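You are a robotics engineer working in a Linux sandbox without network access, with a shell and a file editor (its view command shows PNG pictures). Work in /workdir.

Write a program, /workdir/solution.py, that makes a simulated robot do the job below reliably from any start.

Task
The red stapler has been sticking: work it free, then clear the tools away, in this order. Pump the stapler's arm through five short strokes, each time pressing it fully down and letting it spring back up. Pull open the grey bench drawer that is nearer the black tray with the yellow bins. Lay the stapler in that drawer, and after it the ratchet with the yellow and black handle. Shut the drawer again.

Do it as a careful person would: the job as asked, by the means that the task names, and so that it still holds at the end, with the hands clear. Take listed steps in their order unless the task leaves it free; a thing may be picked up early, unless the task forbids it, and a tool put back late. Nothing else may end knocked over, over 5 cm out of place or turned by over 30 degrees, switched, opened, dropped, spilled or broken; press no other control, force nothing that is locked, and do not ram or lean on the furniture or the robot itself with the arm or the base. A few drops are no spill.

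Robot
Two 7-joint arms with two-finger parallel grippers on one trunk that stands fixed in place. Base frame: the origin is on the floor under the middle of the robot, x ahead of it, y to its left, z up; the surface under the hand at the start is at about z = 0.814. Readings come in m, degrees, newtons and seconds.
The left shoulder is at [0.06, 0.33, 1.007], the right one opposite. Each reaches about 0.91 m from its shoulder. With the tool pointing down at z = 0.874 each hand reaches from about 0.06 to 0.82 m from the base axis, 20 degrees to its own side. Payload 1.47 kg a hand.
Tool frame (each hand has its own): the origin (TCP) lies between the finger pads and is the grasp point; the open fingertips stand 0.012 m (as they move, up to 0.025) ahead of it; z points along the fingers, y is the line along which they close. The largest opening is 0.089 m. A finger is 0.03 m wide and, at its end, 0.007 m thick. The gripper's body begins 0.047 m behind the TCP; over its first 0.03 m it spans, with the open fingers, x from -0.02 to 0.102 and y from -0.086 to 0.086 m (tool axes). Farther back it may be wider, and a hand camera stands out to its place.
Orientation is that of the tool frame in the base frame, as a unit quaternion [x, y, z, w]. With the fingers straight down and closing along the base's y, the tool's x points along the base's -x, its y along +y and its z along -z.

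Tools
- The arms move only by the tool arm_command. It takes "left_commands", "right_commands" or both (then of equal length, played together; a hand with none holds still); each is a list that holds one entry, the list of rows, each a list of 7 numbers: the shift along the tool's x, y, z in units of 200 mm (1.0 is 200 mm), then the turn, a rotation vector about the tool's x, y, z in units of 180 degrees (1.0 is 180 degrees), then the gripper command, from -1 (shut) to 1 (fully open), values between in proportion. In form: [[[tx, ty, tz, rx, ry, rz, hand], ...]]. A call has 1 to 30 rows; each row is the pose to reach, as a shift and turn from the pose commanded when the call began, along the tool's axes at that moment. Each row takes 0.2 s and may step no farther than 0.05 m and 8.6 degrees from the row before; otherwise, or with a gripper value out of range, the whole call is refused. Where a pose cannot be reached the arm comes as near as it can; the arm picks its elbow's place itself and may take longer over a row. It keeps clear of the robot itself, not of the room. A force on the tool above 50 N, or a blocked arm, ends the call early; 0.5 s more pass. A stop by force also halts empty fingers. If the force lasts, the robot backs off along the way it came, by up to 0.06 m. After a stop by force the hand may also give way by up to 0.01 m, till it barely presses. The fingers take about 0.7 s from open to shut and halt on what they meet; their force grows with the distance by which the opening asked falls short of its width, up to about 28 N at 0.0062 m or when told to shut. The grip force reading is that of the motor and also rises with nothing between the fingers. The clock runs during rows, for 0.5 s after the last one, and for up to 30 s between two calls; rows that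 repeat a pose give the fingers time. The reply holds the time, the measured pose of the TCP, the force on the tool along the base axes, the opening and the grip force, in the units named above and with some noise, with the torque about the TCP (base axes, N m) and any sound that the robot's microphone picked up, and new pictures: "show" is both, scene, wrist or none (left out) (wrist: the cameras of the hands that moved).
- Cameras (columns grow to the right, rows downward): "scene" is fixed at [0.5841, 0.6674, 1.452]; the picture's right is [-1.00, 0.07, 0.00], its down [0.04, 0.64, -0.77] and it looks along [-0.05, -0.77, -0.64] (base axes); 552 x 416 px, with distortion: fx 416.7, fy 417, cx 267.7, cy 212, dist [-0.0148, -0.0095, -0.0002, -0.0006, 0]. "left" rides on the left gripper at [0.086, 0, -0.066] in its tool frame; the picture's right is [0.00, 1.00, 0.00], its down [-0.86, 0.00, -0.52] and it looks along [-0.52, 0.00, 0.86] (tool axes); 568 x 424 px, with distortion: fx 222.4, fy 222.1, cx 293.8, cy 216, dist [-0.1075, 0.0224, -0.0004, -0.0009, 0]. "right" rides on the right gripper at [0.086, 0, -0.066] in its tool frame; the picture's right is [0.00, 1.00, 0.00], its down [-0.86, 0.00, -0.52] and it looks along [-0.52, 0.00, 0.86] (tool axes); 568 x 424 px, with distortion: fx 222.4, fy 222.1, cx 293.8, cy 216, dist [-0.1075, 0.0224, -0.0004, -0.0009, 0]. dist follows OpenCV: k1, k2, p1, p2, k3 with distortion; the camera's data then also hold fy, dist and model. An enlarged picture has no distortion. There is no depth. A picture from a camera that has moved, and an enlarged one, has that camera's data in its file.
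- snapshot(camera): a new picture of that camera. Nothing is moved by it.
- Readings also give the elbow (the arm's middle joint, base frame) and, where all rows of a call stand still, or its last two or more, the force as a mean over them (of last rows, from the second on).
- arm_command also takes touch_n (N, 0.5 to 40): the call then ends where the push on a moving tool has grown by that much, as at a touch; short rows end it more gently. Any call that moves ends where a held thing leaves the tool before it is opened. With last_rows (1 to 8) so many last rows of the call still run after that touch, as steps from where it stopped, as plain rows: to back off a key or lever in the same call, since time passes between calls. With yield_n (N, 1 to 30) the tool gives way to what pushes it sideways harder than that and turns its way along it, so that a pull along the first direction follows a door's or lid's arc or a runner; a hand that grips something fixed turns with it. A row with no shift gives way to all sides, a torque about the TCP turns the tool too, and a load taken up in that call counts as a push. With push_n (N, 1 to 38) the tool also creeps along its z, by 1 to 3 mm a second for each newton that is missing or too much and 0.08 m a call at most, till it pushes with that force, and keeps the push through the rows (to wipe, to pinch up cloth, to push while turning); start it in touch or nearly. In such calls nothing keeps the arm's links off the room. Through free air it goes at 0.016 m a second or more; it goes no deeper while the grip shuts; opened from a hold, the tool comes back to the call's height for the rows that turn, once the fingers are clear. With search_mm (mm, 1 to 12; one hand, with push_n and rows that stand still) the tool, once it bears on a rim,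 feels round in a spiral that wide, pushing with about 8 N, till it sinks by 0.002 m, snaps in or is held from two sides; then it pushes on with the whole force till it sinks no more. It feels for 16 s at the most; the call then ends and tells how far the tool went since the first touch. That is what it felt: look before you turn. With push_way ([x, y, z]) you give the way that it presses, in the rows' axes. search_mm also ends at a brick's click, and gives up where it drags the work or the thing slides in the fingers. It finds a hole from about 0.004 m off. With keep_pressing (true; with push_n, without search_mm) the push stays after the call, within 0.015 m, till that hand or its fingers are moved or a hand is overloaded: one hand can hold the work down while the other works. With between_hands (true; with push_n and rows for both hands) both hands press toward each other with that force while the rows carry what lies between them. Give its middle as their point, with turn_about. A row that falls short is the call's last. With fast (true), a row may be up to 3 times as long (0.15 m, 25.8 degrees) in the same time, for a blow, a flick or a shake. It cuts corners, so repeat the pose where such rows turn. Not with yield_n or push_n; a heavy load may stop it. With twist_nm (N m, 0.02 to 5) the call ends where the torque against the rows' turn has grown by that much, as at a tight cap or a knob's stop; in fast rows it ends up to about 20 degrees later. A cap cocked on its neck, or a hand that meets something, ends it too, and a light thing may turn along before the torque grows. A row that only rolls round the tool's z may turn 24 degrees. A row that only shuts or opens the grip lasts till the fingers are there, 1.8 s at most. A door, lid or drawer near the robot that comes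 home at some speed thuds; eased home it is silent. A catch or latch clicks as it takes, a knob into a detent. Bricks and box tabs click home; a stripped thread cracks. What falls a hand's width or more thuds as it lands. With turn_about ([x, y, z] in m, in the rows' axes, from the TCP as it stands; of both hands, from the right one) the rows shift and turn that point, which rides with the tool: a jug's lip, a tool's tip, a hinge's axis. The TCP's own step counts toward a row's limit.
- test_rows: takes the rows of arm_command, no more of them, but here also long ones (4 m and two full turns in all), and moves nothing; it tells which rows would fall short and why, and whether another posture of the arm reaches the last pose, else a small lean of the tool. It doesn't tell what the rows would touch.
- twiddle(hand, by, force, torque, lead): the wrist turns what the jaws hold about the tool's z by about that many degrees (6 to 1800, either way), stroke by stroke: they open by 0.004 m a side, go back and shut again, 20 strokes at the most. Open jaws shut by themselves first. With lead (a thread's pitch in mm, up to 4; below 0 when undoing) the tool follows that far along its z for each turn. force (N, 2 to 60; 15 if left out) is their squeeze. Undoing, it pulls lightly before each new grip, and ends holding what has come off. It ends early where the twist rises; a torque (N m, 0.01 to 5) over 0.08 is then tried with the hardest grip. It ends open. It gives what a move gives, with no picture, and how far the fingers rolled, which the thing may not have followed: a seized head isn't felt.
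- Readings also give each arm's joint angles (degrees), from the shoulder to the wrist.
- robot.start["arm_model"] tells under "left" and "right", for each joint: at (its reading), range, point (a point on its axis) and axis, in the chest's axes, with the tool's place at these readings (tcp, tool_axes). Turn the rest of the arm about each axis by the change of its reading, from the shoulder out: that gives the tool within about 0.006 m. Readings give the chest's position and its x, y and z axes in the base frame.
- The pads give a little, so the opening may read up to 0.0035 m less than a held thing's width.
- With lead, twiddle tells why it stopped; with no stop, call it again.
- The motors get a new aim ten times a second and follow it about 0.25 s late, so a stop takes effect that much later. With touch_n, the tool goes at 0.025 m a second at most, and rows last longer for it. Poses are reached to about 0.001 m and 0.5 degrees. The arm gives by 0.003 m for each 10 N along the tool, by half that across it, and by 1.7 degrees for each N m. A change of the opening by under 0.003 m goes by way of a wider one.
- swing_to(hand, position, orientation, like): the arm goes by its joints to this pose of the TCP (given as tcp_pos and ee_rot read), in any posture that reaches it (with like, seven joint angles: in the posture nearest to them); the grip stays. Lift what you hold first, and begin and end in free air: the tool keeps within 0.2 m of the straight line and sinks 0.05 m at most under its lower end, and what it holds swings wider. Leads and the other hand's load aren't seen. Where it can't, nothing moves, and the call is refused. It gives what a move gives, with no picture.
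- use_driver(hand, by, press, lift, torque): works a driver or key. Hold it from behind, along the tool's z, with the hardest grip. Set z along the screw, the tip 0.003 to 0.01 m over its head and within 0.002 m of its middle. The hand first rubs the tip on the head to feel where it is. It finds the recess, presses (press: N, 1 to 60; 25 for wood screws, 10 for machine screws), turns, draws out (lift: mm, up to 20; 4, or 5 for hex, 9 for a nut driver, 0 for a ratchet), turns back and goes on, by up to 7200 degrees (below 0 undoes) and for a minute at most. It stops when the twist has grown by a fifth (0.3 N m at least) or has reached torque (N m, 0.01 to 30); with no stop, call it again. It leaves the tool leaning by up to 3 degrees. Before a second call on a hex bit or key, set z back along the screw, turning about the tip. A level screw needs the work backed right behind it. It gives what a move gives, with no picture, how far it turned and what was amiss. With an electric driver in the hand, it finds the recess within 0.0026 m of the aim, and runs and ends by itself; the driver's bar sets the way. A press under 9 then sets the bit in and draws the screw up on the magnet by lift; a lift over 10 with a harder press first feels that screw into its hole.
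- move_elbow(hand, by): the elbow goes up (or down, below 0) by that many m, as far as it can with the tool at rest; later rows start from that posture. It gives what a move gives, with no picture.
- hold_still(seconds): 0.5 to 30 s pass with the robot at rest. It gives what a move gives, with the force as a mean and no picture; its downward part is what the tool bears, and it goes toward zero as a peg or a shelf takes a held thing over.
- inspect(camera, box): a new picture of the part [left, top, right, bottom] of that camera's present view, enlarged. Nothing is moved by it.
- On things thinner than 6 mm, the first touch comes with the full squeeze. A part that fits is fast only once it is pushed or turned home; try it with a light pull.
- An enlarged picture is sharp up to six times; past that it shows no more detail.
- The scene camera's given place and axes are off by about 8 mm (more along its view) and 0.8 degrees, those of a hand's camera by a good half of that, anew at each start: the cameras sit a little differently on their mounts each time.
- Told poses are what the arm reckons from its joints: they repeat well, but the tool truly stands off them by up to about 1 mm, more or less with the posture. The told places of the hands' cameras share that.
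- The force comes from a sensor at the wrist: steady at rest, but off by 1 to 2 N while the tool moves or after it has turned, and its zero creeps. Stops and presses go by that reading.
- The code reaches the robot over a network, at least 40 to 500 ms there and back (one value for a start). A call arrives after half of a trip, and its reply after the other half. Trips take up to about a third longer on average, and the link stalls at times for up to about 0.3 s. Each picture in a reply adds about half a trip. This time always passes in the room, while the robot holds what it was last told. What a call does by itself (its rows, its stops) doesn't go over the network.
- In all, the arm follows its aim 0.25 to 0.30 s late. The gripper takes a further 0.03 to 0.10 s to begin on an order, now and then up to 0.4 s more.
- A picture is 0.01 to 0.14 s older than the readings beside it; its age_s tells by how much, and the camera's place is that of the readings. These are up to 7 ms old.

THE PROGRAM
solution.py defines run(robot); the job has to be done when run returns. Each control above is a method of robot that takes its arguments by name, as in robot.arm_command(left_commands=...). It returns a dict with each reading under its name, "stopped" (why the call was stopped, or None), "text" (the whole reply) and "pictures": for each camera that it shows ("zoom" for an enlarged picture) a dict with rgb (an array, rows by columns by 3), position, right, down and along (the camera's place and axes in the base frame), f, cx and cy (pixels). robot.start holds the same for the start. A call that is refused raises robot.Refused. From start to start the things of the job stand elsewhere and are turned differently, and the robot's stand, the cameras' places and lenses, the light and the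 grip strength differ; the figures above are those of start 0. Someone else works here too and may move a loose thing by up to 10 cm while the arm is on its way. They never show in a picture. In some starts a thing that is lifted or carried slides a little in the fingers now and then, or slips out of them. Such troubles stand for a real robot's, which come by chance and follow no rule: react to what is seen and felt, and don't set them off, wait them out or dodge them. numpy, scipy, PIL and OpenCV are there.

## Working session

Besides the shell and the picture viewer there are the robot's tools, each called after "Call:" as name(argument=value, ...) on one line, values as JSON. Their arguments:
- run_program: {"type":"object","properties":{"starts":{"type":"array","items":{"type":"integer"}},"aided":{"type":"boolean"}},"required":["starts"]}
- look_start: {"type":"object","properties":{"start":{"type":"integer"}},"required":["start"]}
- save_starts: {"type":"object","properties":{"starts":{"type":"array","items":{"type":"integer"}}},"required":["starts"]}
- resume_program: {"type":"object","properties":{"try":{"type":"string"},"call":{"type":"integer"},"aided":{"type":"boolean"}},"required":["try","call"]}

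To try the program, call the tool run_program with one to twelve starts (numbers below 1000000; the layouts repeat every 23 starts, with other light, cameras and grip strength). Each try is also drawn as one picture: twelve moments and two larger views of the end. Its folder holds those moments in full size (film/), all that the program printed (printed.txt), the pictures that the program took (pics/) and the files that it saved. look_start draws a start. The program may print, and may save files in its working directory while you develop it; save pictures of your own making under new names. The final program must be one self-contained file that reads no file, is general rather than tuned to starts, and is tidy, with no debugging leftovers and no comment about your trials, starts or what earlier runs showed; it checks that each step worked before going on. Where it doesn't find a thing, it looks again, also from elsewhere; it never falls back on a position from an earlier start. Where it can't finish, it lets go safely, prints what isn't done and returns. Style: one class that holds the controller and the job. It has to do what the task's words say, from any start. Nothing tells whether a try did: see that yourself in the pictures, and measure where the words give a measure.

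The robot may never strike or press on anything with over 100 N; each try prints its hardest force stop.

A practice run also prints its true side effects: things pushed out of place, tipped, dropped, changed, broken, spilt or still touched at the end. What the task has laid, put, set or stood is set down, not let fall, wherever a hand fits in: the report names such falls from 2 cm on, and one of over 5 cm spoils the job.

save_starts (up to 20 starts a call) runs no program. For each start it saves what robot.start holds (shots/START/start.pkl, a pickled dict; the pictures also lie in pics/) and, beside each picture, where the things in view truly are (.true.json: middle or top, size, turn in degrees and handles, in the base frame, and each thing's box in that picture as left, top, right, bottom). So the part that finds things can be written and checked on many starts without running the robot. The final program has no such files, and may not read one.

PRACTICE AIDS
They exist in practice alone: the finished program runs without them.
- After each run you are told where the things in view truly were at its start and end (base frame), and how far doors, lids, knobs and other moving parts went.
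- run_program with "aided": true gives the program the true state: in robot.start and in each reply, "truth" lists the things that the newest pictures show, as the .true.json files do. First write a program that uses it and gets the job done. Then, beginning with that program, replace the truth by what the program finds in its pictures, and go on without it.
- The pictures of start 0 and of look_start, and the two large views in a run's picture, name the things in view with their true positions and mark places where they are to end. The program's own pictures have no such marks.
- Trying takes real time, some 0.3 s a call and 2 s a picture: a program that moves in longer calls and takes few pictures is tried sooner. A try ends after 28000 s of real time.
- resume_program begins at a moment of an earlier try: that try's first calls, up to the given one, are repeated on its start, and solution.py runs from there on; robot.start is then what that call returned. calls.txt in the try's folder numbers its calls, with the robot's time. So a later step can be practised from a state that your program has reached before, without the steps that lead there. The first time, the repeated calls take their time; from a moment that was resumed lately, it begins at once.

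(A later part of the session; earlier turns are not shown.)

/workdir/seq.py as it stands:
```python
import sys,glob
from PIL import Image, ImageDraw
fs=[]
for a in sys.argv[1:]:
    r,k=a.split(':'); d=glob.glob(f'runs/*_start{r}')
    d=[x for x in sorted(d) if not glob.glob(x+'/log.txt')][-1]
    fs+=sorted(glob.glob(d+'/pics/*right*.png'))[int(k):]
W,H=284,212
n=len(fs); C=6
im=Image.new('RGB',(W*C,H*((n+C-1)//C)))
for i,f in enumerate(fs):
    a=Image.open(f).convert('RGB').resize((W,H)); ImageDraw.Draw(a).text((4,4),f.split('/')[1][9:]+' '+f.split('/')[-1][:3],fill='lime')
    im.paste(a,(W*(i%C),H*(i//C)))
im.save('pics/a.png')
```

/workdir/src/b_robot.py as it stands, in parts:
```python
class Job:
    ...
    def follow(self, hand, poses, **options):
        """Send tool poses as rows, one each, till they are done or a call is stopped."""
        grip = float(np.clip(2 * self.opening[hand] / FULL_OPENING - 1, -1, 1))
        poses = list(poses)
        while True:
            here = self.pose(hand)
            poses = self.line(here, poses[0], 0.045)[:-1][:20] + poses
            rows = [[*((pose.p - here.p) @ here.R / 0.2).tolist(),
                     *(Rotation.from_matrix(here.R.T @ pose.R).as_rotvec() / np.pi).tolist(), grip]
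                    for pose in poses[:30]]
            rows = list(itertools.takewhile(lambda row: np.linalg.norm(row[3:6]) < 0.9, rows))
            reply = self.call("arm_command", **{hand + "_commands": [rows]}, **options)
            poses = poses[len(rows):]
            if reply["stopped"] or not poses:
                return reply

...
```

View /workdir/pics/a.png

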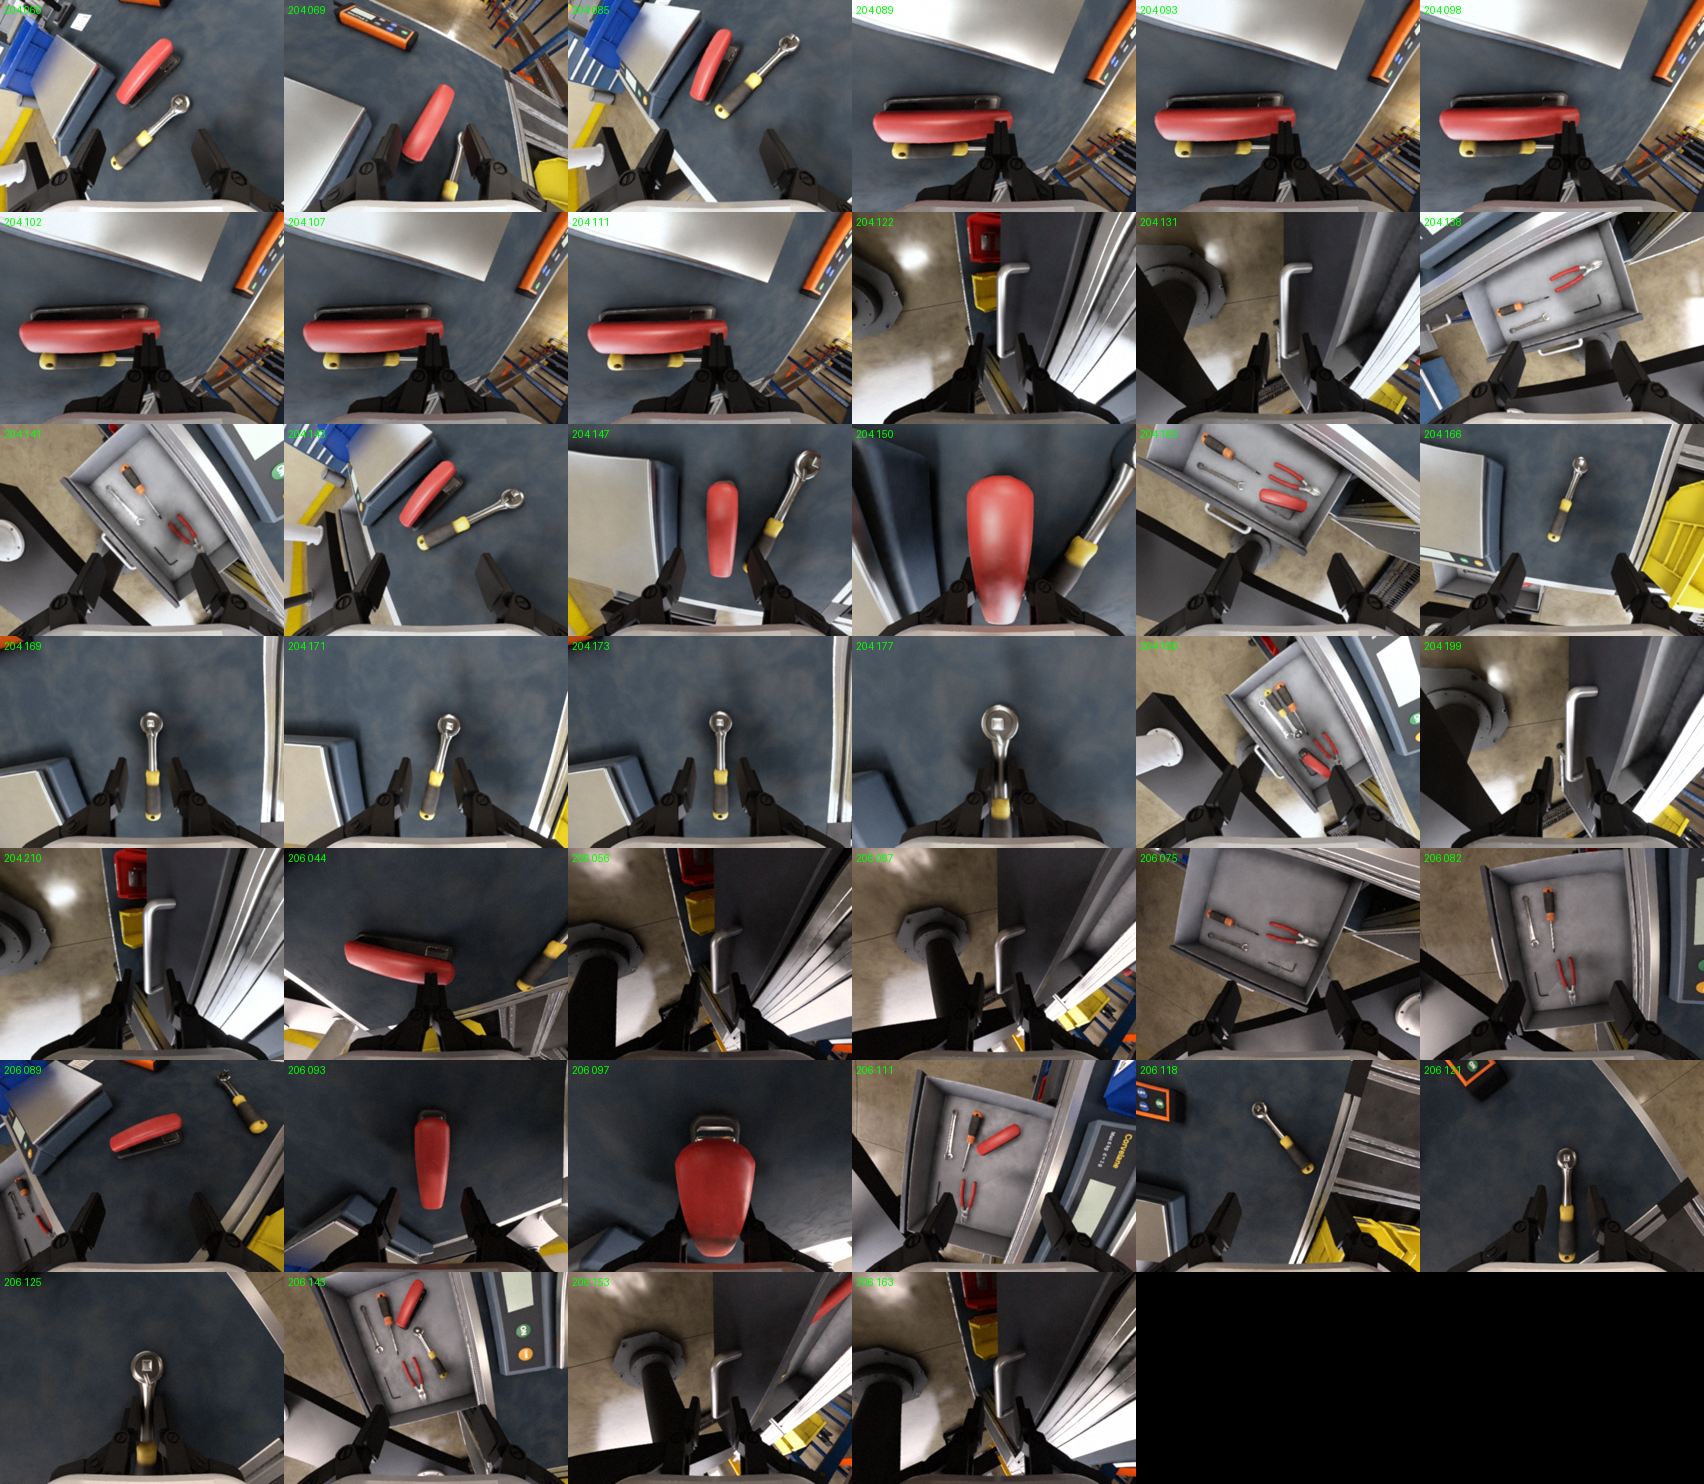

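Call:
run_program(starts=[212,213,214,215,216,217,218,219,220,221,222,223], aided=false)

```text
start 212: the program ran to its end; ended at 247 s after 116 calls; force stops 0; side effects: none; picture: runs/024_start212/film.png
truly, at the start (base frame, m): stapler arm middle [0.631, -0.367, 0.867], turned to -0.0 degrees (shut 0.0, open 9.0); right bench drawer middle [0.91, -0.088, 0.679], slid to 0.0 (shut 0.0, open 0.36); stapler middle [0.632, -0.366, 0.842], turned -122.0 degrees; ratchet middle [0.757, -0.467, 0.842], turned 146.0 degrees; parts bin middle [0.533, -0.556, 0.877], turned -135.0 degrees; parts bin middle [0.414, -0.674, 0.877], turned -134.0 degrees
truly, at the end (base frame, m): right bench drawer middle [0.91, -0.088, 0.679], slid to 0.0 (shut 0.0, open 0.36); parts bin middle [0.414, -0.674, 0.877], turned -134.0 degrees; parts bin middle [0.533, -0.556, 0.877], turned -135.0 degrees
truly, parts that move: stapler arm turns from 0 (shut) to 9 (open) degrees: -0 at the start, -0 to 9 on the way, -0 at the end; right bench drawer slides from 0 (shut) to 360 (open) mm: 0 at the start, 0 to 345.6 on the way, 0 at the end; tare key slides from 0 (shut) to 2 (open) mm: -0 at the start, -0 to -0 on the way, -0 at the end; scale power key slides from 0 (shut) to 2 (open) mm: -0 at the start, -0 to -0 on the way, -0 at the end; remote power key slides from 0 (shut) to 2 (open) mm: -0 at the start, -0 to -0 on the way, -0 at the end; down key slides from 0 (shut) to 2 (open) mm: -0 at the start, -0 to -0 on the way, -0 at the end; lift key slides from 0 (shut) to 2 (open) mm: -0 at the start, -0 to -0 on the way, -0 at the end

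start 213: the program ran to its end; ended at 236 s after 114 calls; force stops 0; side effects: none; picture: runs/024_start213/film.png
truly, at the start (base frame, m): stapler arm middle [0.655, -0.266, 0.867], turned to -0.0 degrees (shut 0.0, open 9.0); right bench drawer middle [0.839, -0.018, 0.679], slid to 0.0 (shut 0.0, open 0.36); stapler middle [0.656, -0.266, 0.842], turned -174.0 degrees; ratchet middle [0.554, -0.21, 0.842], turned 50.0 degrees; parts bin middle [0.343, -0.603, 0.877], turned -134.0 degrees; parts bin middle [0.462, -0.486, 0.877], turned -135.0 degrees; tare key middle [0.723, -0.016, 0.869], slid to -0.0 (shut 0.0, open 0.002); scale power key middle [0.751, 0.013, 0.869], slid to -0.0 (shut 0.0, open 0.002)
truly, at the end (base frame, m): stapler arm middle [0.855, -0.147, 0.69], turned to -0.0 degrees (shut 0.0, open 9.0); right bench drawer middle [0.839, -0.018, 0.679], slid to -0.0 (shut 0.0, open 0.36); parts bin middle [0.343, -0.603, 0.877], turned -134.0 degrees; parts bin middle [0.462, -0.486, 0.877], turned -135.0 degrees
truly, parts that move: stapler arm turns from 0 (shut) to 9 (open) degrees: -0 at the start, -0 to 9 on the way, -0 at the end; right bench drawer slides from 0 (shut) to 360 (open) mm: 0 at the start, 0 to 345.5 on the way, -0 at the end; tare key slides from 0 (shut) to 2 (open) mm: -0 at the start, -0 to -0 on the way, -0 at the end; scale power key slides from 0 (shut) to 2 (open) mm: -0 at the start, -0 to -0 on the way, -0 at the end; remote power key slides from 0 (shut) to 2 (open) mm: -0 at the start, -0 to -0 on the way, -0 at the end; down key slides from 0 (shut) to 2 (open) mm: -0 at the start, -0 to -0 on the way, -0 at the end; lift key slides from 0 (shut) to 2 (open) mm: -0 at the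 start, -0 to -0 on the way, -0 at the end; come key slides from 0 (shut) to 2 (open) mm: -0 at the start, -0 to -0 on the way, -0 at the end

start 214: the program ran to its end; ended at 290 s after 127 calls; force stops 0; side effects: none; picture: runs/024_start214/film.png
truly, at the start (base frame, m): stapler arm middle [0.749, -0.349, 0.867], turned to -0.0 degrees (shut 0.0, open 9.0); right bench drawer middle [0.839, -0.088, 0.679], slid to 0.0 (shut 0.0, open 0.36); stapler middle [0.75, -0.35, 0.842], turned 139.0 degrees; ratchet middle [0.656, -0.401, 0.842], turned 137.0 degrees; parts bin middle [0.343, -0.674, 0.877], turned -134.0 degrees; parts bin middle [0.462, -0.556, 0.877], turned -135.0 degrees
truly, at the end (base frame, m): stapler arm middle [0.828, -0.247, 0.69], turned to -0.0 degrees (shut 0.0, open 9.0); right bench drawer middle [0.839, -0.088, 0.679], slid to -0.0 (shut 0.0, open 0.36); parts bin middle [0.462, -0.556, 0.877], turned -135.0 degrees; parts bin middle [0.343, -0.674, 0.877], turned -134.0 degrees
truly, parts that move: stapler arm turns from 0 (shut) to 9 (open) degrees: -0 at the start, -0 to 9 on the way, -0 at the end; right bench drawer slides from 0 (shut) to 360 (open) mm: 0 at the start, 0 to 348.5 on the way, -0 at the end; tare key slides from 0 (shut) to 2 (open) mm: -0 at the start, -0 to -0 on the way, -0 at the end; scale power key slides from 0 (shut) to 2 (open) mm: -0 at the start, -0 to -0 on the way, -0 at the end; remote power key slides from 0 (shut) to 2 (open) mm: -0 at the start, -0 to -0 on the way, -0 at the end; down key slides from 0 (shut) to 2 (open) mm: -0 at the start, -0 to -0 on the way, -0 at the end; lift key slides from 0 (shut) to 2 (open) mm: -0 at the start, -0 to -0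 on the way, -0 at the end; come key slides from 0 (shut) to 2 (open) mm: -0 at the start, -0 to -0 on the way, -0 at the end

start 215: the program ran to its end; ended at 226 s after 114 calls; force stops 0; side effects: none; picture: runs/024_start215/film.png
truly, at the start (base frame, m): stapler arm middle [0.735, -0.183, 0.867], turned to -0.0 degrees (shut 0.0, open 9.0); right bench drawer middle [0.91, 0.053, 0.679], slid to 0.0 (shut 0.0, open 0.36); stapler middle [0.734, -0.182, 0.842], turned -12.0 degrees; ratchet middle [0.611, -0.222, 0.842], turned 150.0 degrees; parts bin middle [0.414, -0.532, 0.877], turned -134.0 degrees; parts bin middle [0.533, -0.415, 0.877], turned -135.0 degrees; rugged tablet middle [0.577, -0.998, 1.021], turned -135.0 degrees; clamp lever middle [0.511, -1.017, 0.93], turned to 0.0 degrees (shut 0.0, open 75.0); tablet holder middle [0.584, -1.006, 0.912], slid to -0.0 (shut 0.0, open 0.06)
truly, at the end (base frame, m): right bench drawer middle [0.91, 0.053, 0.679], slid to -0.0 (shut 0.0, open 0.36); ratchet middle [0.8, 0.026, 0.665], turned -120.0 degrees; parts bin middle [0.414, -0.532, 0.877], turned -134.0 degrees; parts bin middle [0.533, -0.415, 0.877], turned -135.0 degrees
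truly, parts that move: stapler arm turns from 0 (shut) to 9 (open) degrees: -0 at the start, -0 to 9 on the way, -0 at the end; right bench drawer slides from 0 (shut) to 360 (open) mm: 0 at the start, 0 to 344.1 on the way, -0 at the end; clamp lever turns from 0 (shut) to 75 (open) degrees: 0 at the start, 0 to 0 on the way, 0 at the end; tablet holder slides from 0 (shut) to 60 (open) mm: -0 at the start, -0 to -0 on the way, -0 at the end; tare key slides from 0 (shut) to 2 (open) mm: -0 at the start, -0 to -0 on the way, -0 at the end; remote power key slides from 0 (shut) to 2 (open) mm: -0 at the start, -0 to -0 on the way, -0 at the end; scale power key slides from 0 (shut) to 2 (open) mm: -0 at the start, -0 to -0 on the way, -0 at the end; down key slides from 0 (shut) to 2 (open) mm: -0 at the start, -0 to -0 on the way, -0 at the end

start 216: the program ran to its end; ended at 230 s after 114 calls; force stops 0; side effects: none; picture: runs/024_start216/film.png
truly, at the start (base frame, m): stapler arm middle [0.605, -0.173, 0.867], turned to -0.0 degrees (shut 0.0, open 9.0); right bench drawer middle [0.875, 0.018, 0.679], slid to 0.0 (shut 0.0, open 0.36); stapler middle [0.605, -0.172, 0.842], turned -64.0 degrees; ratchet middle [0.723, -0.414, 0.842], turned -56.0 degrees; parts bin middle [0.497, -0.45, 0.877], turned -135.0 degrees
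truly, at the end (base frame, m): right bench drawer middle [0.875, 0.018, 0.679], slid to -0.0 (shut 0.0, open 0.36); parts bin middle [0.378, -0.568, 0.877], turned -134.0 degrees; parts bin middle [0.497, -0.45, 0.877], turned -135.0 degrees
truly, parts that move: stapler arm turns from 0 (shut) to 9 (open) degrees: -0 at the start, -0 to 9 on the way, -0 at the end; right bench drawer slides from 0 (shut) to 360 (open) mm: 0 at the start, 0 to 347.4 on the way, -0 at the end; tare key slides from 0 (shut) to 2 (open) mm: -0 at the start, -0 to -0 on the way, -0 at the end; scale power key slides from 0 (shut) to 2 (open) mm: -0 at the start, -0 to -0 on the way, -0 at the end; remote power key slides from 0 (shut) to 2 (open) mm: -0 at the start, -0 to -0 on the way, -0 at the end

start 217: the program ran to its end; ended at 291 s after 159 calls; force stops 0; side effects: none; picture: runs/024_start217/film.png
truly, at the start (base frame, m): stapler arm middle [0.836, -0.107, 0.867], turned to -0.0 degrees (shut 0.0, open 9.0); right bench drawer middle [0.706, 0.181, 0.679], slid to 0.0 (shut 0.0, open 0.36); stapler middle [0.835, -0.108, 0.842], turned 40.0 degrees; ratchet middle [0.695, -0.261, 0.842], turned -34.0 degrees; scale power key middle [0.622, 0.14, 0.869], slid to -0.0 (shut 0.0, open 0.002); tare key middle [0.622, 0.1, 0.869], slid to -0.0 (shut 0.0, open 0.002); parts scale middle [0.725, 0.215, 0.863], turned -90.0 degrees
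truly, at the end (base frame, m): stapler arm middle [0.649, 0.063, 0.69], turned to -0.0 degrees (shut 0.0, open 9.0); right bench drawer middle [0.706, 0.181, 0.679], slid to 0.0 (shut 0.0, open 0.36); stapler middle [0.649, 0.061, 0.665], turned 104.0 degrees; ratchet middle [0.648, 0.262, 0.665], turned 90.0 degrees; nut middle [0.63, 0.623, 0.844], turned 25.0 degrees; nut middle [0.658, 0.632, 0.844], turned 2.0 degrees; nut middle [0.652, 0.665, 0.844], turned -21.0 degrees; steel parts dish middle [0.66, 0.635, 0.847], turned -90.0 degrees; bolt middle [0.684, 0.507, 0.839], turned -176.0 degrees
truly, parts that move: stapler arm turns from 0 (shut) to 9 (open) degrees: -0 at the start, -0 to 9 on the way, -0 at the end; right bench drawer slides from 0 (shut) to 360 (open) mm: 0 at the start, 0 to 221.2 on the way, 0 at the end; scale power key slides from 0 (shut) to 2 (open) mm: -0 at the start, -0 to -0 on the way, -0 at the end; tare key slides from 0 (shut) to 2 (open) mm: -0 at the start, -0 to -0 on the way, -0 at the end; remote power key slides from 0 (shut) to 2 (open) mm: -0 at the start, -0 to -0 on the way, -0 at the end; down key slides from 0 (shut) to 2 (open) mm: -0 at the start, -0 to -0 on the way, -0 at the end; lift key slides from 0 (shut) to 2 (open) mm: -0 at the start, -0 to -0 on the way, -0 at the end; come key slides from 0 (shut) to 2 (open) mm: -0 at the start, -0 to -0 on the way, -0 at the end

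start 218: the program ran to its end; ended at 340 s after 169 calls; force stops 0; side effects: none; picture: runs/024_start218/film.png
truly, at the start (base frame, m): stapler arm middle [0.821, -0.157, 0.867], turned to -0.0 degrees (shut 0.0, open 9.0); right bench drawer middle [0.945, 0.018, 0.679], slid to 0.0 (shut 0.0, open 0.36); stapler middle [0.822, -0.158, 0.842], turned 154.0 degrees; ratchet middle [0.71, -0.293, 0.842], turned 162.0 degrees; parts bin middle [0.568, -0.45, 0.877], turned -135.0 degrees
truly, at the end (base frame, m): stapler arm middle [0.797, -0.02, 0.844], turned to -0.0 degrees (shut 0.0, open 9.0); right bench drawer middle [0.701, 0.262, 0.679], slid to 0.3453 (shut 0.0, open 0.36); stapler middle [0.779, -0.037, 0.845], turned 129.0 degrees; bench drawer2 top [0.766, 0.197, 0.649], turned -135.0 degrees; ratchet middle [0.71, -0.293, 0.842], turned 162.0 degrees; parts bin middle [0.449, -0.568, 0.877], turned -134.0 degrees; parts bin middle [0.568, -0.45, 0.877], turned -135.0 degrees
truly, parts that move: stapler arm turns from 0 (shut) to 9 (open) degrees: -0 at the start, -0 to 9 on the way, -0 at the end; right bench drawer slides from 0 (shut) to 360 (open) mm: 0 at the start, 0 to 345.3 on the way, 345.3 at the end; tare key slides from 0 (shut) to 2 (open) mm: -0 at the start, -0 to -0 on the way, -0 at the end; scale power key slides from 0 (shut) to 2 (open) mm: -0 at the start, -0 to -0 on the way, -0 at the end; remote power key slides from 0 (shut) to 2 (open) mm: -0 at the start, -0 to -0 on the way, -0 at the end; down key slides from 0 (shut) to 2 (open) mm: -0 at the start, -0 to -0 on the way, -0 at the end; lift key slides from 0 (shut) to 2 (open) mm: -0 at the start, -0 to -0 on the way, -0 at the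 end; come key slides from 0 (shut) to 2 (open) mm: -0 at the start, -0 to -0 on the way, -0 at the end
Stopped, since the stapler is no longer where it was. Not done: lay the stapler in the drawer; lay the ratchet in the drawer; shut the drawer.

start 219: the program ran to its end; ended at 226 s after 113 calls; force stops 0; side effects: none; picture: runs/024_start219/film.png
truly, at the start (base frame, m): stapler arm middle [0.847, -0.164, 0.867], turned to -0.0 degrees (shut 0.0, open 9.0); right bench drawer middle [0.945, 0.018, 0.679], slid to 0.0 (shut 0.0, open 0.36); stapler middle [0.848, -0.165, 0.842], turned 151.0 degrees; ratchet middle [0.633, -0.201, 0.842], turned 29.0 degrees; parts bin middle [0.568, -0.45, 0.877], turned -135.0 degrees
truly, at the end (base frame, m): stapler arm middle [0.96, -0.112, 0.69], turned to -0.0 degrees (shut 0.0, open 9.0); right bench drawer middle [0.945, 0.018, 0.679], slid to 0.0 (shut 0.0, open 0.36); ratchet middle [0.83, -0.008, 0.665], turned 59.0 degrees; parts bin middle [0.449, -0.568, 0.877], turned -134.0 degrees; parts bin middle [0.568, -0.45, 0.877], turned -135.0 degrees
truly, parts that move: stapler arm turns from 0 (shut) to 9 (open) degrees: -0 at the start, -0 to 9 on the way, -0 at the end; right bench drawer slides from 0 (shut) to 360 (open) mm: 0 at the start, 0 to 347.2 on the way, 0 at the end; tare key slides from 0 (shut) to 2 (open) mm: -0 at the start, -0 to -0 on the way, -0 at the end; scale power key slides from 0 (shut) to 2 (open) mm: -0 at the start, -0 to -0 on the way, -0 at the end; remote power key slides from 0 (shut) to 2 (open) mm: -0 at the start, -0 to -0 on the way, -0 at the end; down key slides from 0 (shut) to 2 (open) mm: -0 at the start, -0 to -0 on the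 way, -0 at the end; lift key slides from 0 (shut) to 2 (open) mm: -0 at the start, -0 to -0 on the way, -0 at the end; come key slides from 0 (shut) to 2 (open) mm: -0 at the start, -0 to -0 on the way, -0 at the end

start 220: the program ran to its end; ended at 257 s after 129 calls; force stops 0; side effects: none; picture: runs/024_start220/film.png
truly, at the start (base frame, m): stapler arm middle [0.735, -0.428, 0.867], turned to -0.0 degrees (shut 0.0, open 9.0); right bench drawer middle [0.627, -0.23, 0.679], slid to 0.0 (shut 0.0, open 0.36); stapler middle [0.736, -0.428, 0.842], turned -158.0 degrees; ratchet middle [0.721, -0.71, 0.842], turned 86.0 degrees; scale power key middle [0.539, -0.2, 0.869], slid to -0.0 (shut 0.0, open 0.002); tare key middle [0.511, -0.228, 0.869], slid to -0.0 (shut 0.0, open 0.002); parts scale middle [0.665, -0.219, 0.863], turned -135.0 degrees
truly, at the end (base frame, m): stapler arm middle [0.535, -0.226, 0.69], turned to -0.0 degrees (shut 0.0, open 9.0); right bench drawer middle [0.627, -0.23, 0.679], slid to -0.0 (shut 0.0, open 0.36); stapler middle [0.535, -0.224, 0.665], turned -120.0 degrees; ratchet middle [0.646, -0.273, 0.67], turned 91.0 degrees; parts bin middle [0.25, -0.698, 0.877], turned -135.0 degrees; tare key middle [0.511, -0.228, 0.869], slid to -0.0 (shut 0.0, open 0.002); parts bin middle [0.131, -0.815, 0.877], turned -134.0 degrees
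truly, parts that move: stapler arm turns from 0 (shut) to 9 (open) degrees: -0 at the start, -0 to 9 on the way, -0 at the end; right bench drawer slides from 0 (shut) to 360 (open) mm: 0 at the start, 0 to 226.5 on the way, -0 at the end; scale power key slides from 0 (shut) to 2 (open) mm: -0 at the start, -0 to -0 on the way, -0 at the end; tare key slides from 0 (shut) to 2 (open) mm: -0 at the start, -0 to -0 on the way, -0 at the end; down key slides from 0 (shut) to 2 (open) mm: -0 at the start, -0 to -0 on the way, -0 at the end; come key slides from 0 (shut) to 2 (open) mm: -0 at the start, -0 to -0 on the way, -0 at the end; remote power key slides from 0 (shut) to 2 (open) mm: -0 at the start, -0 to -0 on the way, -0 at the end; lift key slides from 0 (shut) to 2 (open) mm: -0 at the start, -0 to -0 on the way, -0 at the end

start 221: the program ran to its end; ended at 236 s after 114 calls; force stops 0; side effects: none; picture: runs/024_start221/film.png
truly, at the start (base frame, m): stapler arm middle [0.782, -0.193, 0.867], turned to -0.0 degrees (shut 0.0, open 9.0); right bench drawer middle [0.945, 0.018, 0.679], slid to 0.0 (shut 0.0, open 0.36); stapler middle [0.784, -0.194, 0.842], turned 145.0 degrees; ratchet middle [0.709, -0.387, 0.842], turned 146.0 degrees; parts bin middle [0.568, -0.45, 0.877], turned -135.0 degrees; parts bin middle [0.449, -0.568, 0.877], turned -134.0 degrees
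truly, at the end (base frame, m): right bench drawer middle [0.945, 0.018, 0.679], slid to -0.0 (shut 0.0, open 0.36); parts bin middle [0.449, -0.568, 0.877], turned -134.0 degrees; parts bin middle [0.568, -0.45, 0.877], turned -135.0 degrees
truly, parts that move: stapler arm turns from 0 (shut) to 9 (open) degrees: -0 at the start, -0 to 9 on the way, -0 at the end; right bench drawer slides from 0 (shut) to 360 (open) mm: 0 at the start, 0 to 345.4 on the way, -0 at the end; tare key slides from 0 (shut) to 2 (open) mm: -0 at the start, -0 to -0 on the way, -0 at the end; scale power key slides from 0 (shut) to 2 (open) mm: -0 at the start, -0 to -0 on the way, -0 at the end; remote power key slides from 0 (shut) to 2 (open) mm: -0 at the start, -0 to -0 on the way, -0 at the end; down key slides from 0 (shut) to 2 (open) mm: -0 at the start, -0 to -0 on the way, -0 at the end; lift key slides from 0 (shut) to 2 (open) mm: -0 at the start, -0 to -0 on the way, -0 at the end; come key slides from 0 (shut) to 2 (open) mm: -0 at the start, -0 to -0 on the way, -0 at the end

start 222: the program ran to its end; ended at 277 s after 131 calls; force stops 0; side effects: none; picture: runs/024_start222/film.png
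truly, at the start (base frame, m): stapler arm middle [0.556, -0.288, 0.867], turned to -0.0 degrees (shut 0.0, open 9.0); right bench drawer middle [0.875, -0.053, 0.679], slid to 0.0 (shut 0.0, open 0.36); stapler middle [0.555, -0.289, 0.842], turned 52.0 degrees; ratchet middle [0.698, -0.388, 0.842], turned 70.0 degrees; parts bin middle [0.497, -0.521, 0.877], turned -135.0 degrees
truly, at the end (base frame, m): stapler arm middle [0.877, -0.195, 0.69], turned to -0.0 degrees (shut 0.0, open 9.0); right bench drawer middle [0.875, -0.053, 0.679], slid to -0.0 (shut 0.0, open 0.36); parts bin middle [0.378, -0.638, 0.877], turned -134.0 degrees; parts bin middle [0.497, -0.521, 0.877], turned -135.0 degrees
truly, parts that move: stapler arm turns from 0 (shut) to 9 (open) degrees: -0 at the start, -0 to 9 on the way, -0 at the end; right bench drawer slides from 0 (shut) to 360 (open) mm: 0 at the start, 0 to 345.3 on the way, -0 at the end; tare key slides from 0 (shut) to 2 (open) mm: -0 at the start, -0 to -0 on the way, -0 at the end; remote power key slides from 0 (shut) to 2 (open) mm: -0 at the start, -0 to -0 on the way, -0 at the end; scale power key slides from 0 (shut) to 2 (open) mm: -0 at the start, -0 to -0 on the way, -0 at the end; down key slides from 0 (shut) to 2 (open) mm: -0 at the start, -0 to -0 on the way, -0 at the end; lift key slides from 0 (shut) to 2 (open) mm: -0 at the start, -0 to -0 on the way, -0 at the end; come key slides from 0 (shut) to 2 (open) mm: -0 at the start, -0 to -0 on the way, -0 at the end

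start 223: the program ran to its end; ended at 259 s after 114 calls; force stops 0; side effects: none; picture: runs/024_start223/film.png
truly, at the start (base frame, m): stapler arm middle [0.579, -0.184, 0.867], turned to -0.0 degrees (shut 0.0, open 9.0); right bench drawer middle [0.91, -0.018, 0.679], slid to 0.0 (shut 0.0, open 0.36); stapler middle [0.58, -0.184, 0.842], turned -153.0 degrees; ratchet middle [0.69, -0.374, 0.842], turned 70.0 degrees
truly, at the end (base frame, m): stapler arm middle [0.912, -0.161, 0.69], turned to -0.0 degrees (shut 0.0, open 9.0); right bench drawer middle [0.91, -0.018, 0.679], slid to -0.0 (shut 0.0, open 0.36); parts bin middle [0.414, -0.603, 0.877], turned -134.0 degrees; parts bin middle [0.533, -0.486, 0.877], turned -135.0 degrees
truly, parts that move: stapler arm turns from 0 (shut) to 9 (open) degrees: -0 at the start, -0 to 9 on the way, -0 at the end; right bench drawer slides from 0 (shut) to 360 (open) mm: 0 at the start, 0 to 344.2 on the way, -0 at the end; tare key slides from 0 (shut) to 2 (open) mm: -0 at the start, -0 to -0 on the way, -0 at the end; scale power key slides from 0 (shut) to 2 (open) mm: -0 at the start, -0 to -0 on the way, -0 at the end; remote power key slides from 0 (shut) to 2 (open) mm: -0 at the start, -0 to -0 on the way, -0 at the end; down key slides from 0 (shut) to 2 (open) mm: -0 at the start, -0 to -0 on the way, -0 at the end
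```

```bash
cd /workdir && python3 seq.py 218:10; sed -n '60,125p' runs/024_start218/calls.txt | tr '\n' ';' | sed 's/arm_command/a/g'
```

```text
60 123.6 s a;61 123.9 s snapshot;62 127.8 s a;63 128.2 s snapshot;64 136.1 s a;65 137.2 s a;66 138.8 s a;67 141.9 s swing_to;68 144.4 s a;69 145.4 s a;70 145.8 s snapshot;71 150.0 s a;72 152.4 s a;73 152.7 s snapshot;74 155.6 s a;75 158.8 s a;76 160.7 s a;77 161.0 s snapshot;78 165.5 s a;79 165.8 s snapshot;80 169.4 s a;81 169.7 s snapshot;82 171.7 s a;83 173.3 s a;84 175.9 s swing_to;85 177.1 s a;86 178.3 s a;87 178.6 s snapshot;88 181.2 s a;89 184.3 s a;90 184.6 s snapshot;91 189.1 s a;92 190.7 s a;93 192.4 s a;94 194.2 s a;95 195.4 s a;96 197.2 s a;97 200.8 s swing_to;98 202.4 s a;99 203.4 s a;100 204.7 s a;101 205.1 s snapshot;102 208.1 s a;103 208.4 s snapshot;104 210.8 s a;105 213.8 s a;106 214.1 s snapshot;107 215.8 s a;108 217.7 s a;109 221.2 s swing_to;110 222.9 s a;111 223.9 s a;112 225.1 s a;113 225.4 s snapshot;114 228.4 s a;115 228.8 s snapshot;116 231.1 s a;117 235.6 s a;118 235.9 s snapshot;119 240.0 s a;120 241.7 s a;121 243.3 s a;122 245.2 s a;123 249.7 s a;124 251.0 s a;125 251.3 s snapshot;
```

View /workdir/pics/a.png

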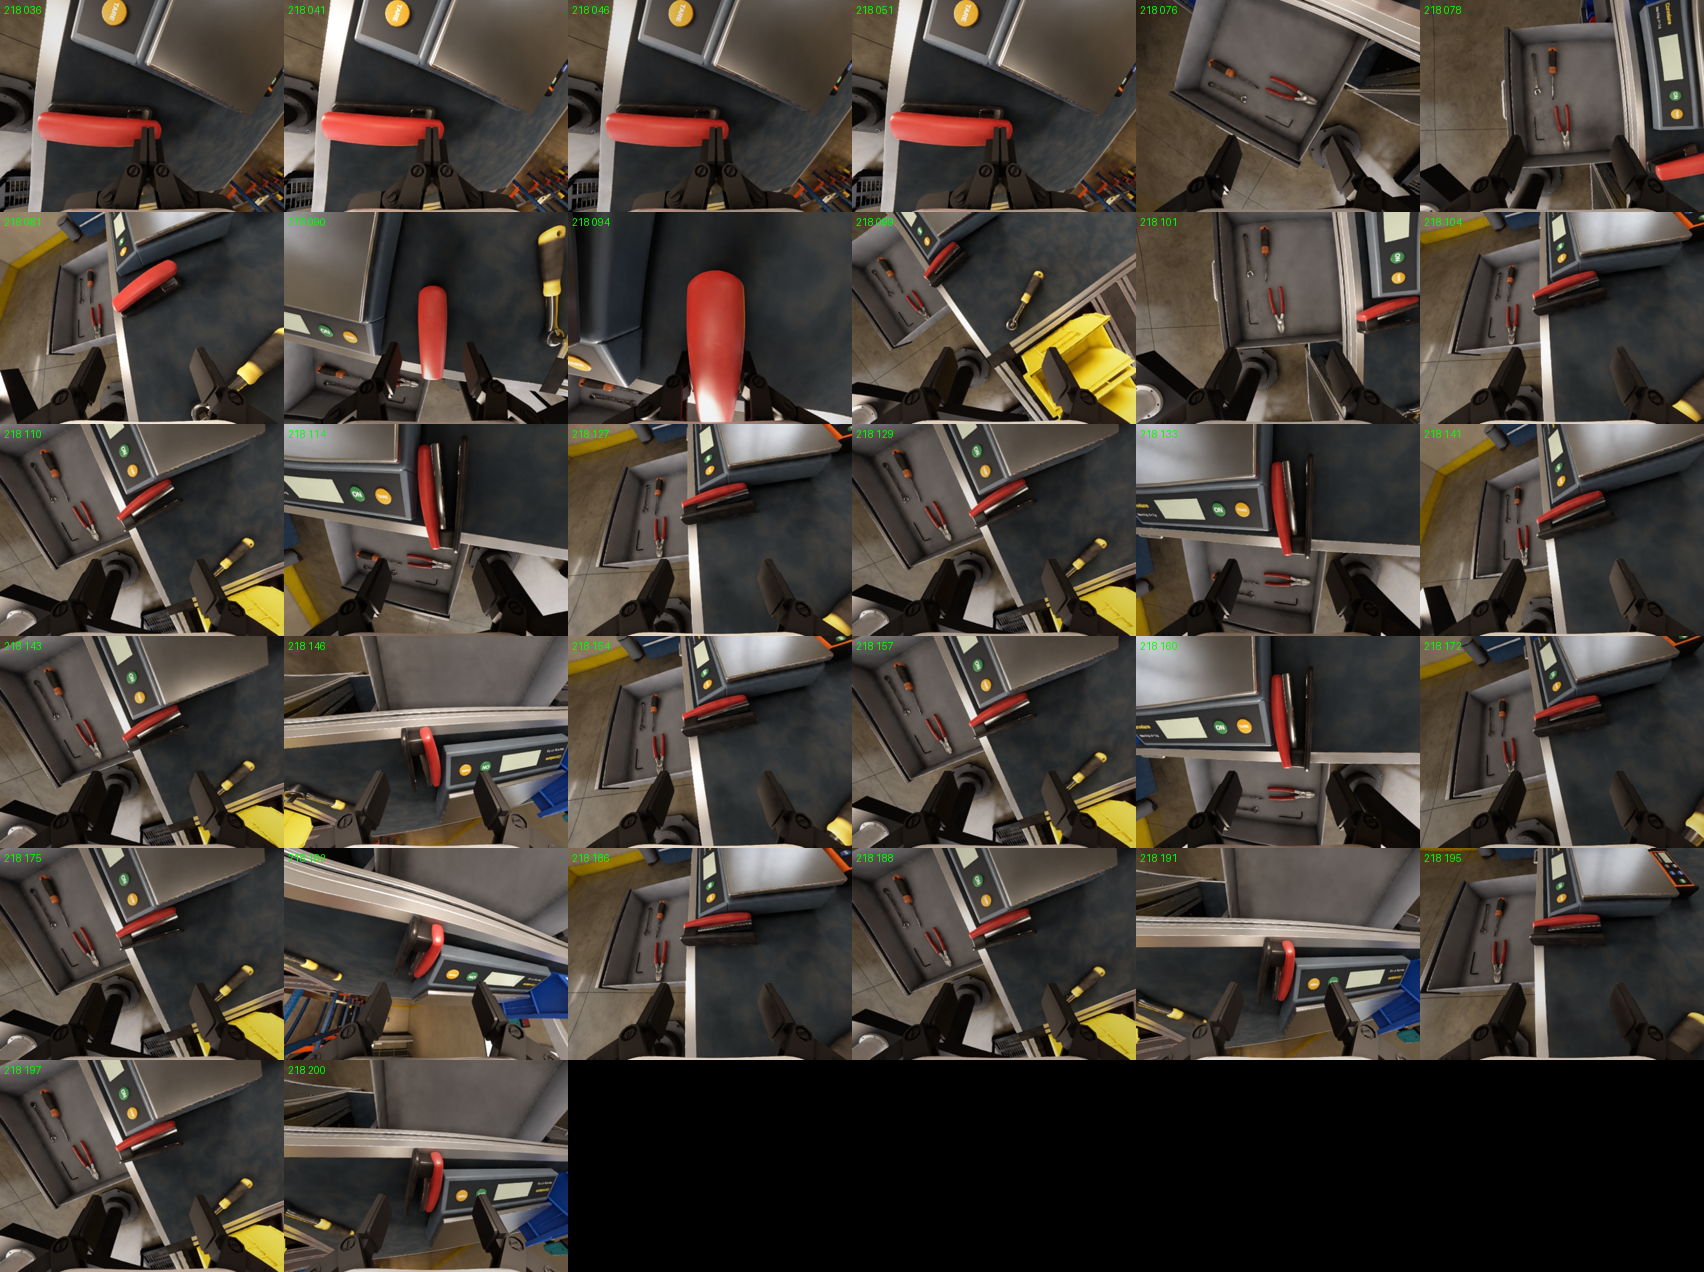

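```bash
cd /workdir && cat src/d_tools.py src/h_slip.py
```

```text
    # ------------------------------------------------------------------ finding the tools

    def bears(self, point):
        """Whether the bench top, the scale or the open drawer has a surface at this bench point."""
        u, n, z = point
        if z == FLOOR_Z:
            return abs(u) < FLOOR_HALF and -0.14 < n < self.drawer + PANEL_IN
        on_scale = box_distance(np.array([u, n]), SCALE[:, :2]) < 0
        return -0.53 < u < 0.3 and -0.78 < n < FRONT_N + 0.01 and on_scale == (z > TOP_Z)

    @staticmethod
    def cap_points(roll, dip):
        """Points on the stapler's red cap, with the stapler upright or rolled onto a side."""
        angle = np.arange(16) * np.pi / 8
        c, s = [np.sign(wave) * np.sqrt(np.abs(wave)) for wave in (np.cos(angle), np.sin(angle))]
        points = np.vstack([np.column_stack([np.full(16, x), half * c, (low + high + (high - low) * s) / 2])
                            for x, half, low, high in CAP])
        points = (points - HINGE) @ turn(Y, dip).T + HINGE
        return (points - STAPLER.size * UP / 2) @ turn(X, roll).T + size_as_it_lies(STAPLER, roll) * UP / 2

    def fit_cap(self, view, known, outline, start):
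        """Lay the stapler's cap over an outline, trusting only the known pixels; gives (misfit in m, place)."""
        camera = self.camera(view)
        ways = turn(UP, np.arange(24) * np.pi / 12)[:, :2, 0].T
        distance = np.linalg.norm(self.to_base(start.p) - camera.p)
        facing = Rotation.align_vectors([unit(outline).mean(axis=0)], [UP])[0].as_matrix()
        rays = outline @ facing
        extent = (rays[:, :2] / rays[:, 2:] @ ways).max(axis=0)
        cap = self.cap_points(start.roll, start.dip)

        def laid(guess):
            points = self.to_base(cap @ turn(UP, guess[2]).T + [*guess[:2], start.p[2]])
            return points, self.sample(known, self.project(view, points[None]))[0] > 0.5

        def misfits(guess):
            points, shown = laid(guess)
            local = (points - camera.p) @ camera.R @ facing
            spans = local[:, :2] / np.maximum(local[:, 2:], 1e-3) @ ways
            gaps = distance * (extent - spans.max(axis=0))
            return np.where(shown[spans.argmax(axis=0)] | (gaps > 0), gaps, 0.15 * gaps)

        fit = least_squares(misfits, [*start.p[:2], start.yaw], loss="soft_l1", f_scale=0.001,
                            x_scale=[0.01, 0.01, 0.15], max_nfev=25)
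        misfit = np.abs(fit.fun).mean() if laid(fit.x)[1].mean() > 0.45 else np.inf
        return misfit, start._replace(p=np.r_[fit.x[:2], start.p[2]], yaw=wrap(fit.x[2]))

    def stapler_matches(self, view, height):
        """Places on one level at which the stapler explains a red patch: (misfit, place), good below 1."""
        mask = cv2.morphologyEx(self.red(view).astype(np.uint8), cv2.MORPH_OPEN, np.ones((3, 3), np.uint8))
        glare = (view["rgb"][..., 0] > 190) & (view["rgb"][..., 0] >= view["rgb"][..., 1]) & (view["rgb"][..., 2] > 140)
        known = (view["free"] & ~glare | mask).astype(np.float32)
        for contour in cv2.findContours(mask, cv2.RETR_EXTERNAL, cv2.CHAIN_APPROX_NONE)[0]:
            hull = cv2.convexHull(contour)
            outline = view["rays"][hull[:, 0, 1], hull[:, 0, 0]]
            flat = self.on_level(view, outline, height + 0.045)[:, :2]
            centre, sides, angle = cv2.minAreaRect(flat.astype(np.float32))
            if not (0.075 < max(sides) < 0.26 and min(sides) > 0.012 and self.bears([*centre, height])):
                continue
            inside = cv2.fillConvexPoly(np.zeros_like(mask), hull, 1) > 0
            if mask[inside].sum() < 0.72 * known[inside].sum():
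                continue
            yaw = np.radians(angle + 90 * (sides[1] > sides[0]))
            for half_turn in (0, np.pi):
                for lie in ((0.0, 0.0), (0.0, FULL_DIP), (np.pi / 2, 0.0), (-np.pi / 2, 0.0)):
                    start = Place(np.r_[centre, height], yaw + half_turn, *lie)
                    misfit, place = self.fit_cap(view, known, outline, start)
                    yield misfit / 0.0025 + 0.15 * any(lie), place

    def ratchet_matches(self, view, height):
        """Places on one level at which the ratchet explains the picture: (misfit, place), good below 1."""
        layers = np.dstack([self.yellow(view), self.brightness(view), view["free"]]).astype(np.float32)

        def look_up(points):
            points = np.concatenate([points, np.full(points.shape[:2] + (1,), height + 0.018)], axis=2)
            return np.moveaxis(self.sample(layers, self.project(view, self.to_base(points))), -1, 0)

        def under(guesses, x, y):
            """The layers at points of the ratchet, for each guess (u, n, yaw)."""
            c, s = np.cos(guesses[:, 2:]), np.sin(guesses[:, 2:])
            return look_up(guesses[:, None, :2] + np.stack([c * x - s * y, s * x + c * y], axis=-1))

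        x, y = combos(np.arange(-0.1085, 0.012, 0.003), np.arange(-0.0195, 0.02, 0.003))
        end = (x < -0.083) & (np.hypot((x + 0.086) / 0.0155, y / 0.015) < 1)
        collar = (np.abs(x + 0.009) < 0.013) & (np.abs(y) < 0.012)
        rubber = (np.abs(x + 0.052) < 0.027) & (np.abs(y) < 0.011)

        def as_before(guesses):
            last = self.places.get(RATCHET)
            return last is not None and ((np.linalg.norm(guesses[:, None, :2] - last.p[:2], axis=-1) < 0.03)
                                         & (np.abs(wrap(guesses[:, 2:] - last.yaw)) < 0.3))

        def likeness(guesses):
            yellow, light, seen = under(guesses, x, y)

            def mean(values, where):
                return (values * seen * where).sum(1, keepdims=True) / ((seen * where).sum(1, keepdims=True) + 1e-6)

            product = np.clip((mean(light, end | collar) - mean(light, rubber)) / 0.2, 0, 1)
            for band, zone, unseen in ((end, x < -0.052, 0.7 * as_before(guesses)), (collar, x > -0.052, 0.0)):
                a, b = yellow - mean(yellow, zone), band - mean(band, zone)
                match = mean(a * b, zone) / np.sqrt((mean(a * a, zone) + 0.003) * mean(b * b, zone) + 1e-9)
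                product *= np.where(seen[:, band].mean(1, keepdims=True) > 0.4, np.maximum(match, 0), unseen)
            return np.sqrt(product[:, 0])

        def round_head(guess):
            angle, radius = combos(np.arange(24) * np.pi / 12, np.arange(0.011, 0.0225, 0.001))
            _, light, seen = under(guess[None], 0.083 + radius * np.cos(angle), radius * np.sin(angle))
            contrast = np.percentile(np.ptp(light.reshape(24, -1), axis=1), 25)
            return min(contrast / 0.5, 1) if seen.mean() > 0.8 else 0.5

        cells = np.stack(np.meshgrid(np.arange(-0.56, 0.32, 0.003), np.arange(-0.80, 0.32, 0.003)), axis=-1)
        yellow = look_up(cells)[0]
        spots = cv2.GaussianBlur(yellow, (0, 0), 2) - cv2.GaussianBlur(yellow, (0, 0), 6)
        for spot in cells[(spots > 0.15) & (spots == ndimage.maximum_filter(spots, 7))]:
            if not self.bears([*spot, height]):
                continue
            yaws = np.radians(np.arange(0, 360, 5.0))
            guesses = np.column_stack([spot + 0.009 * turn(UP, yaws)[:, :2, 0], yaws])
            scores = likeness(guesses)
            for size in (0.003, 0.003, 0.0015, 0.0007) if scores.max() > 0.3 else ():
                guesses = guesses[scores.argmax()] + size * combos((-1, 0, 1), (-1, 0, 1), (-24, -12, 0, 12, 24)).T
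                scores = likeness(guesses)
            best = guesses[scores.argmax()]
            misfit = (1 - scores.max()) / 0.34 + 0.6 * (1 - round_head(best))
            yield misfit, Place(np.r_[best[:2], height], wrap(best[2]))

    def recognise(self, view, kind):
        """Note where a picture shows a tool to lie; gives that place, or None.

        Which way round it lies is weighed over the pictures, since some views can't tell."""
        def alike(a, b):
            return b is not None and a.roll == b.roll and abs(wrap(a.yaw - b.yaw)) < 0.5

        search = self.stapler_matches if kind is STAPLER else self.ratchet_matches
        levels = (TOP_Z, FLOOR_Z, SCALE[1, 2]) if self.lifts[kind] else (TOP_Z,)
        ranked = [(misfit - self.trust.get(kind, 0) * alike(place, self.places.get(kind)), misfit, place)
                  for height in levels for misfit, place in search(view, height)]
        rank, misfit, best = min(ranked, key=lambda match: match[0], default=(0, np.inf, None))
        if misfit >= 1:
            return None
        self.trust[kind] = min([0.6] + [other - rank for other, _, place in ranked if not alike(place, best)])
        self.places[kind] = best
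        return best

    def look_closely(self, kind):
        """Look at a tool where it was last seen, from other sides if need be; gives its place, or None."""
        place = self.places[kind]
        away = place.p - self.to_bench(self.shoulder[TOOL_HAND])
        across = np.degrees(wrap(2 * (place.yaw - np.arctan2(away[1], away[0])) + np.pi) / 2)
        sights = [(0.24, 35, -0.65 * across, across), (0.26, 0, 0, 0), (0.30, 20, 60, 0)]
        for sight in sights[kind is RATCHET:]:
            if self.recognise(self.look_at(TOOL_HAND, place.p + 0.016 * UP, *sight), kind):
                return self.places[kind]
        return None

    def find(self, kind):
        """Where a tool lies now. It is sought at its last place, then all over the mat and in the drawer."""
        if kind in self.places and self.look_closely(kind):
            return self.places[kind]
        targets = [[u, n, TOP_Z] for u, n in ((-0.32, -0.2), (-0.32, -0.52), (-0.1, -0.2), (-0.05, -0.5))]
        if self.lifts[kind]:
            targets.insert(1, [-0.06, self.drawer / 2 - 0.06, FLOOR_Z])
        for roll, target in itertools.product((0, 70), targets):
            self.places.pop(kind, None)
            if self.recognise(self.look_at(TOOL_HAND, target, 0.36, 10, roll), kind) and self.look_closely(kind):
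                return self.places[kind]
        self.places.pop(kind, None)
        if self.lifts[kind]:
            self.tip_over(kind)
        raise self.Trouble(f"the {kind.name} is nowhere to be seen")

    def line_up(self, kind, grip, lift):
        """Hover over a grip on a tool, till a picture from there shows that the hand is over it.

        If the tool doesn't show from there, it has to be seen a second time at that place from elsewhere."""
        for _ in range(4):
            before = self.places[kind]
            self.travel(TOOL_HAND, self.hand_at(before, grip, lift))
            now = self.recognise(self.picture(TOOL_HAND), kind)
            if apart(now, before) < 0.004:
                return now
            if apart(now, before) > 0.025:
                break
        if now is None and apart(self.hidden_at, before) < 0.005:
            return before
        self.hidden_at = before
        raise self.Trouble(f"the {kind.name} is no longer where it was")


    # ------------------------------------------------------------------ a tool that stands on end in the drawer

    def spot_upright(self, kind):
        """The highest point over the drawer at which pictures from all round show a tool's colour, or None."""
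        columns = combos(np.arange(-0.28, 0.28, 0.005), np.arange(FRONT_N, self.drawer, 0.005), [0]).T
        points = columns + np.arange(RIM_Z - 0.03, TOP_Z + 0.03, 0.005)[:, None, None] * UP
        votes = np.zeros(points.shape[:2])
        for u, n in itertools.product((-0.17, 0.0), (0.02, 0.13)):
            view = self.look_at(TOOL_HAND, [u, n, RIM_Z], 0.32)
            colour = self.red(view) if kind is STAPLER else self.yellow(view) > 0.5
            votes += self.sample(colour, self.project(view, self.to_base(points)))
        found = points[votes >= max(3, np.sort(votes, axis=None)[-40])]
        return found[found[:, 2] >= np.percentile(found[:, 2], 70)].mean(axis=0) if len(found) >= 40 else None

    def tip_over(self, kind):
        """Nudge a tool that leans on a wall of the drawer toward the middle, so that it comes to lie."""
        top = self.spot_upright(kind)
        if top is None:
            return
        heading, flip, lean = combos(np.arange(12) * np.pi / 6, (-np.pi / 2, np.pi / 2), np.radians([0, -20, 20]))
        ways = turn(UP, heading)[..., 0]
        R = self.bench.R @ turn(UP, heading + flip) @ turn(Y, lean) @ turn(X, np.pi)
        top[2] = max(top[2] - 0.025, RIM_Z + 0.012) + self.tip_ahead(0)
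        cost = np.linalg.norm((top + 0.1 * ways)[:, :2] - [0, 0.04], axis=1) + 0.02 * np.abs(lean)
        for along in np.linspace(-0.06, 0.09, 6):
            _, spare, room = self.assess(TOOL_HAND, Pose(self.to_base(top + along * ways), R), 0.0)
            cost[(spare < 0.002) | (room < 0.002)] = np.inf
        if np.isfinite(cost.min()):
            way, R = ways[cost.argmin()], R[cost.argmin()]
            self.set_fingers(TOOL_HAND, 0.0)
            self.travel(TOOL_HAND, Pose(self.to_base(top - 0.06 * way + 0.1 * UP), R))
            self.shift(TOOL_HAND, -0.1 * UP, 0.005, touch_n=5)
            self.shift(TOOL_HAND, self.bench.R @ way * 0.15, 0.005, touch_n=8)
            self.shift(TOOL_HAND, 0.1 * UP)
```

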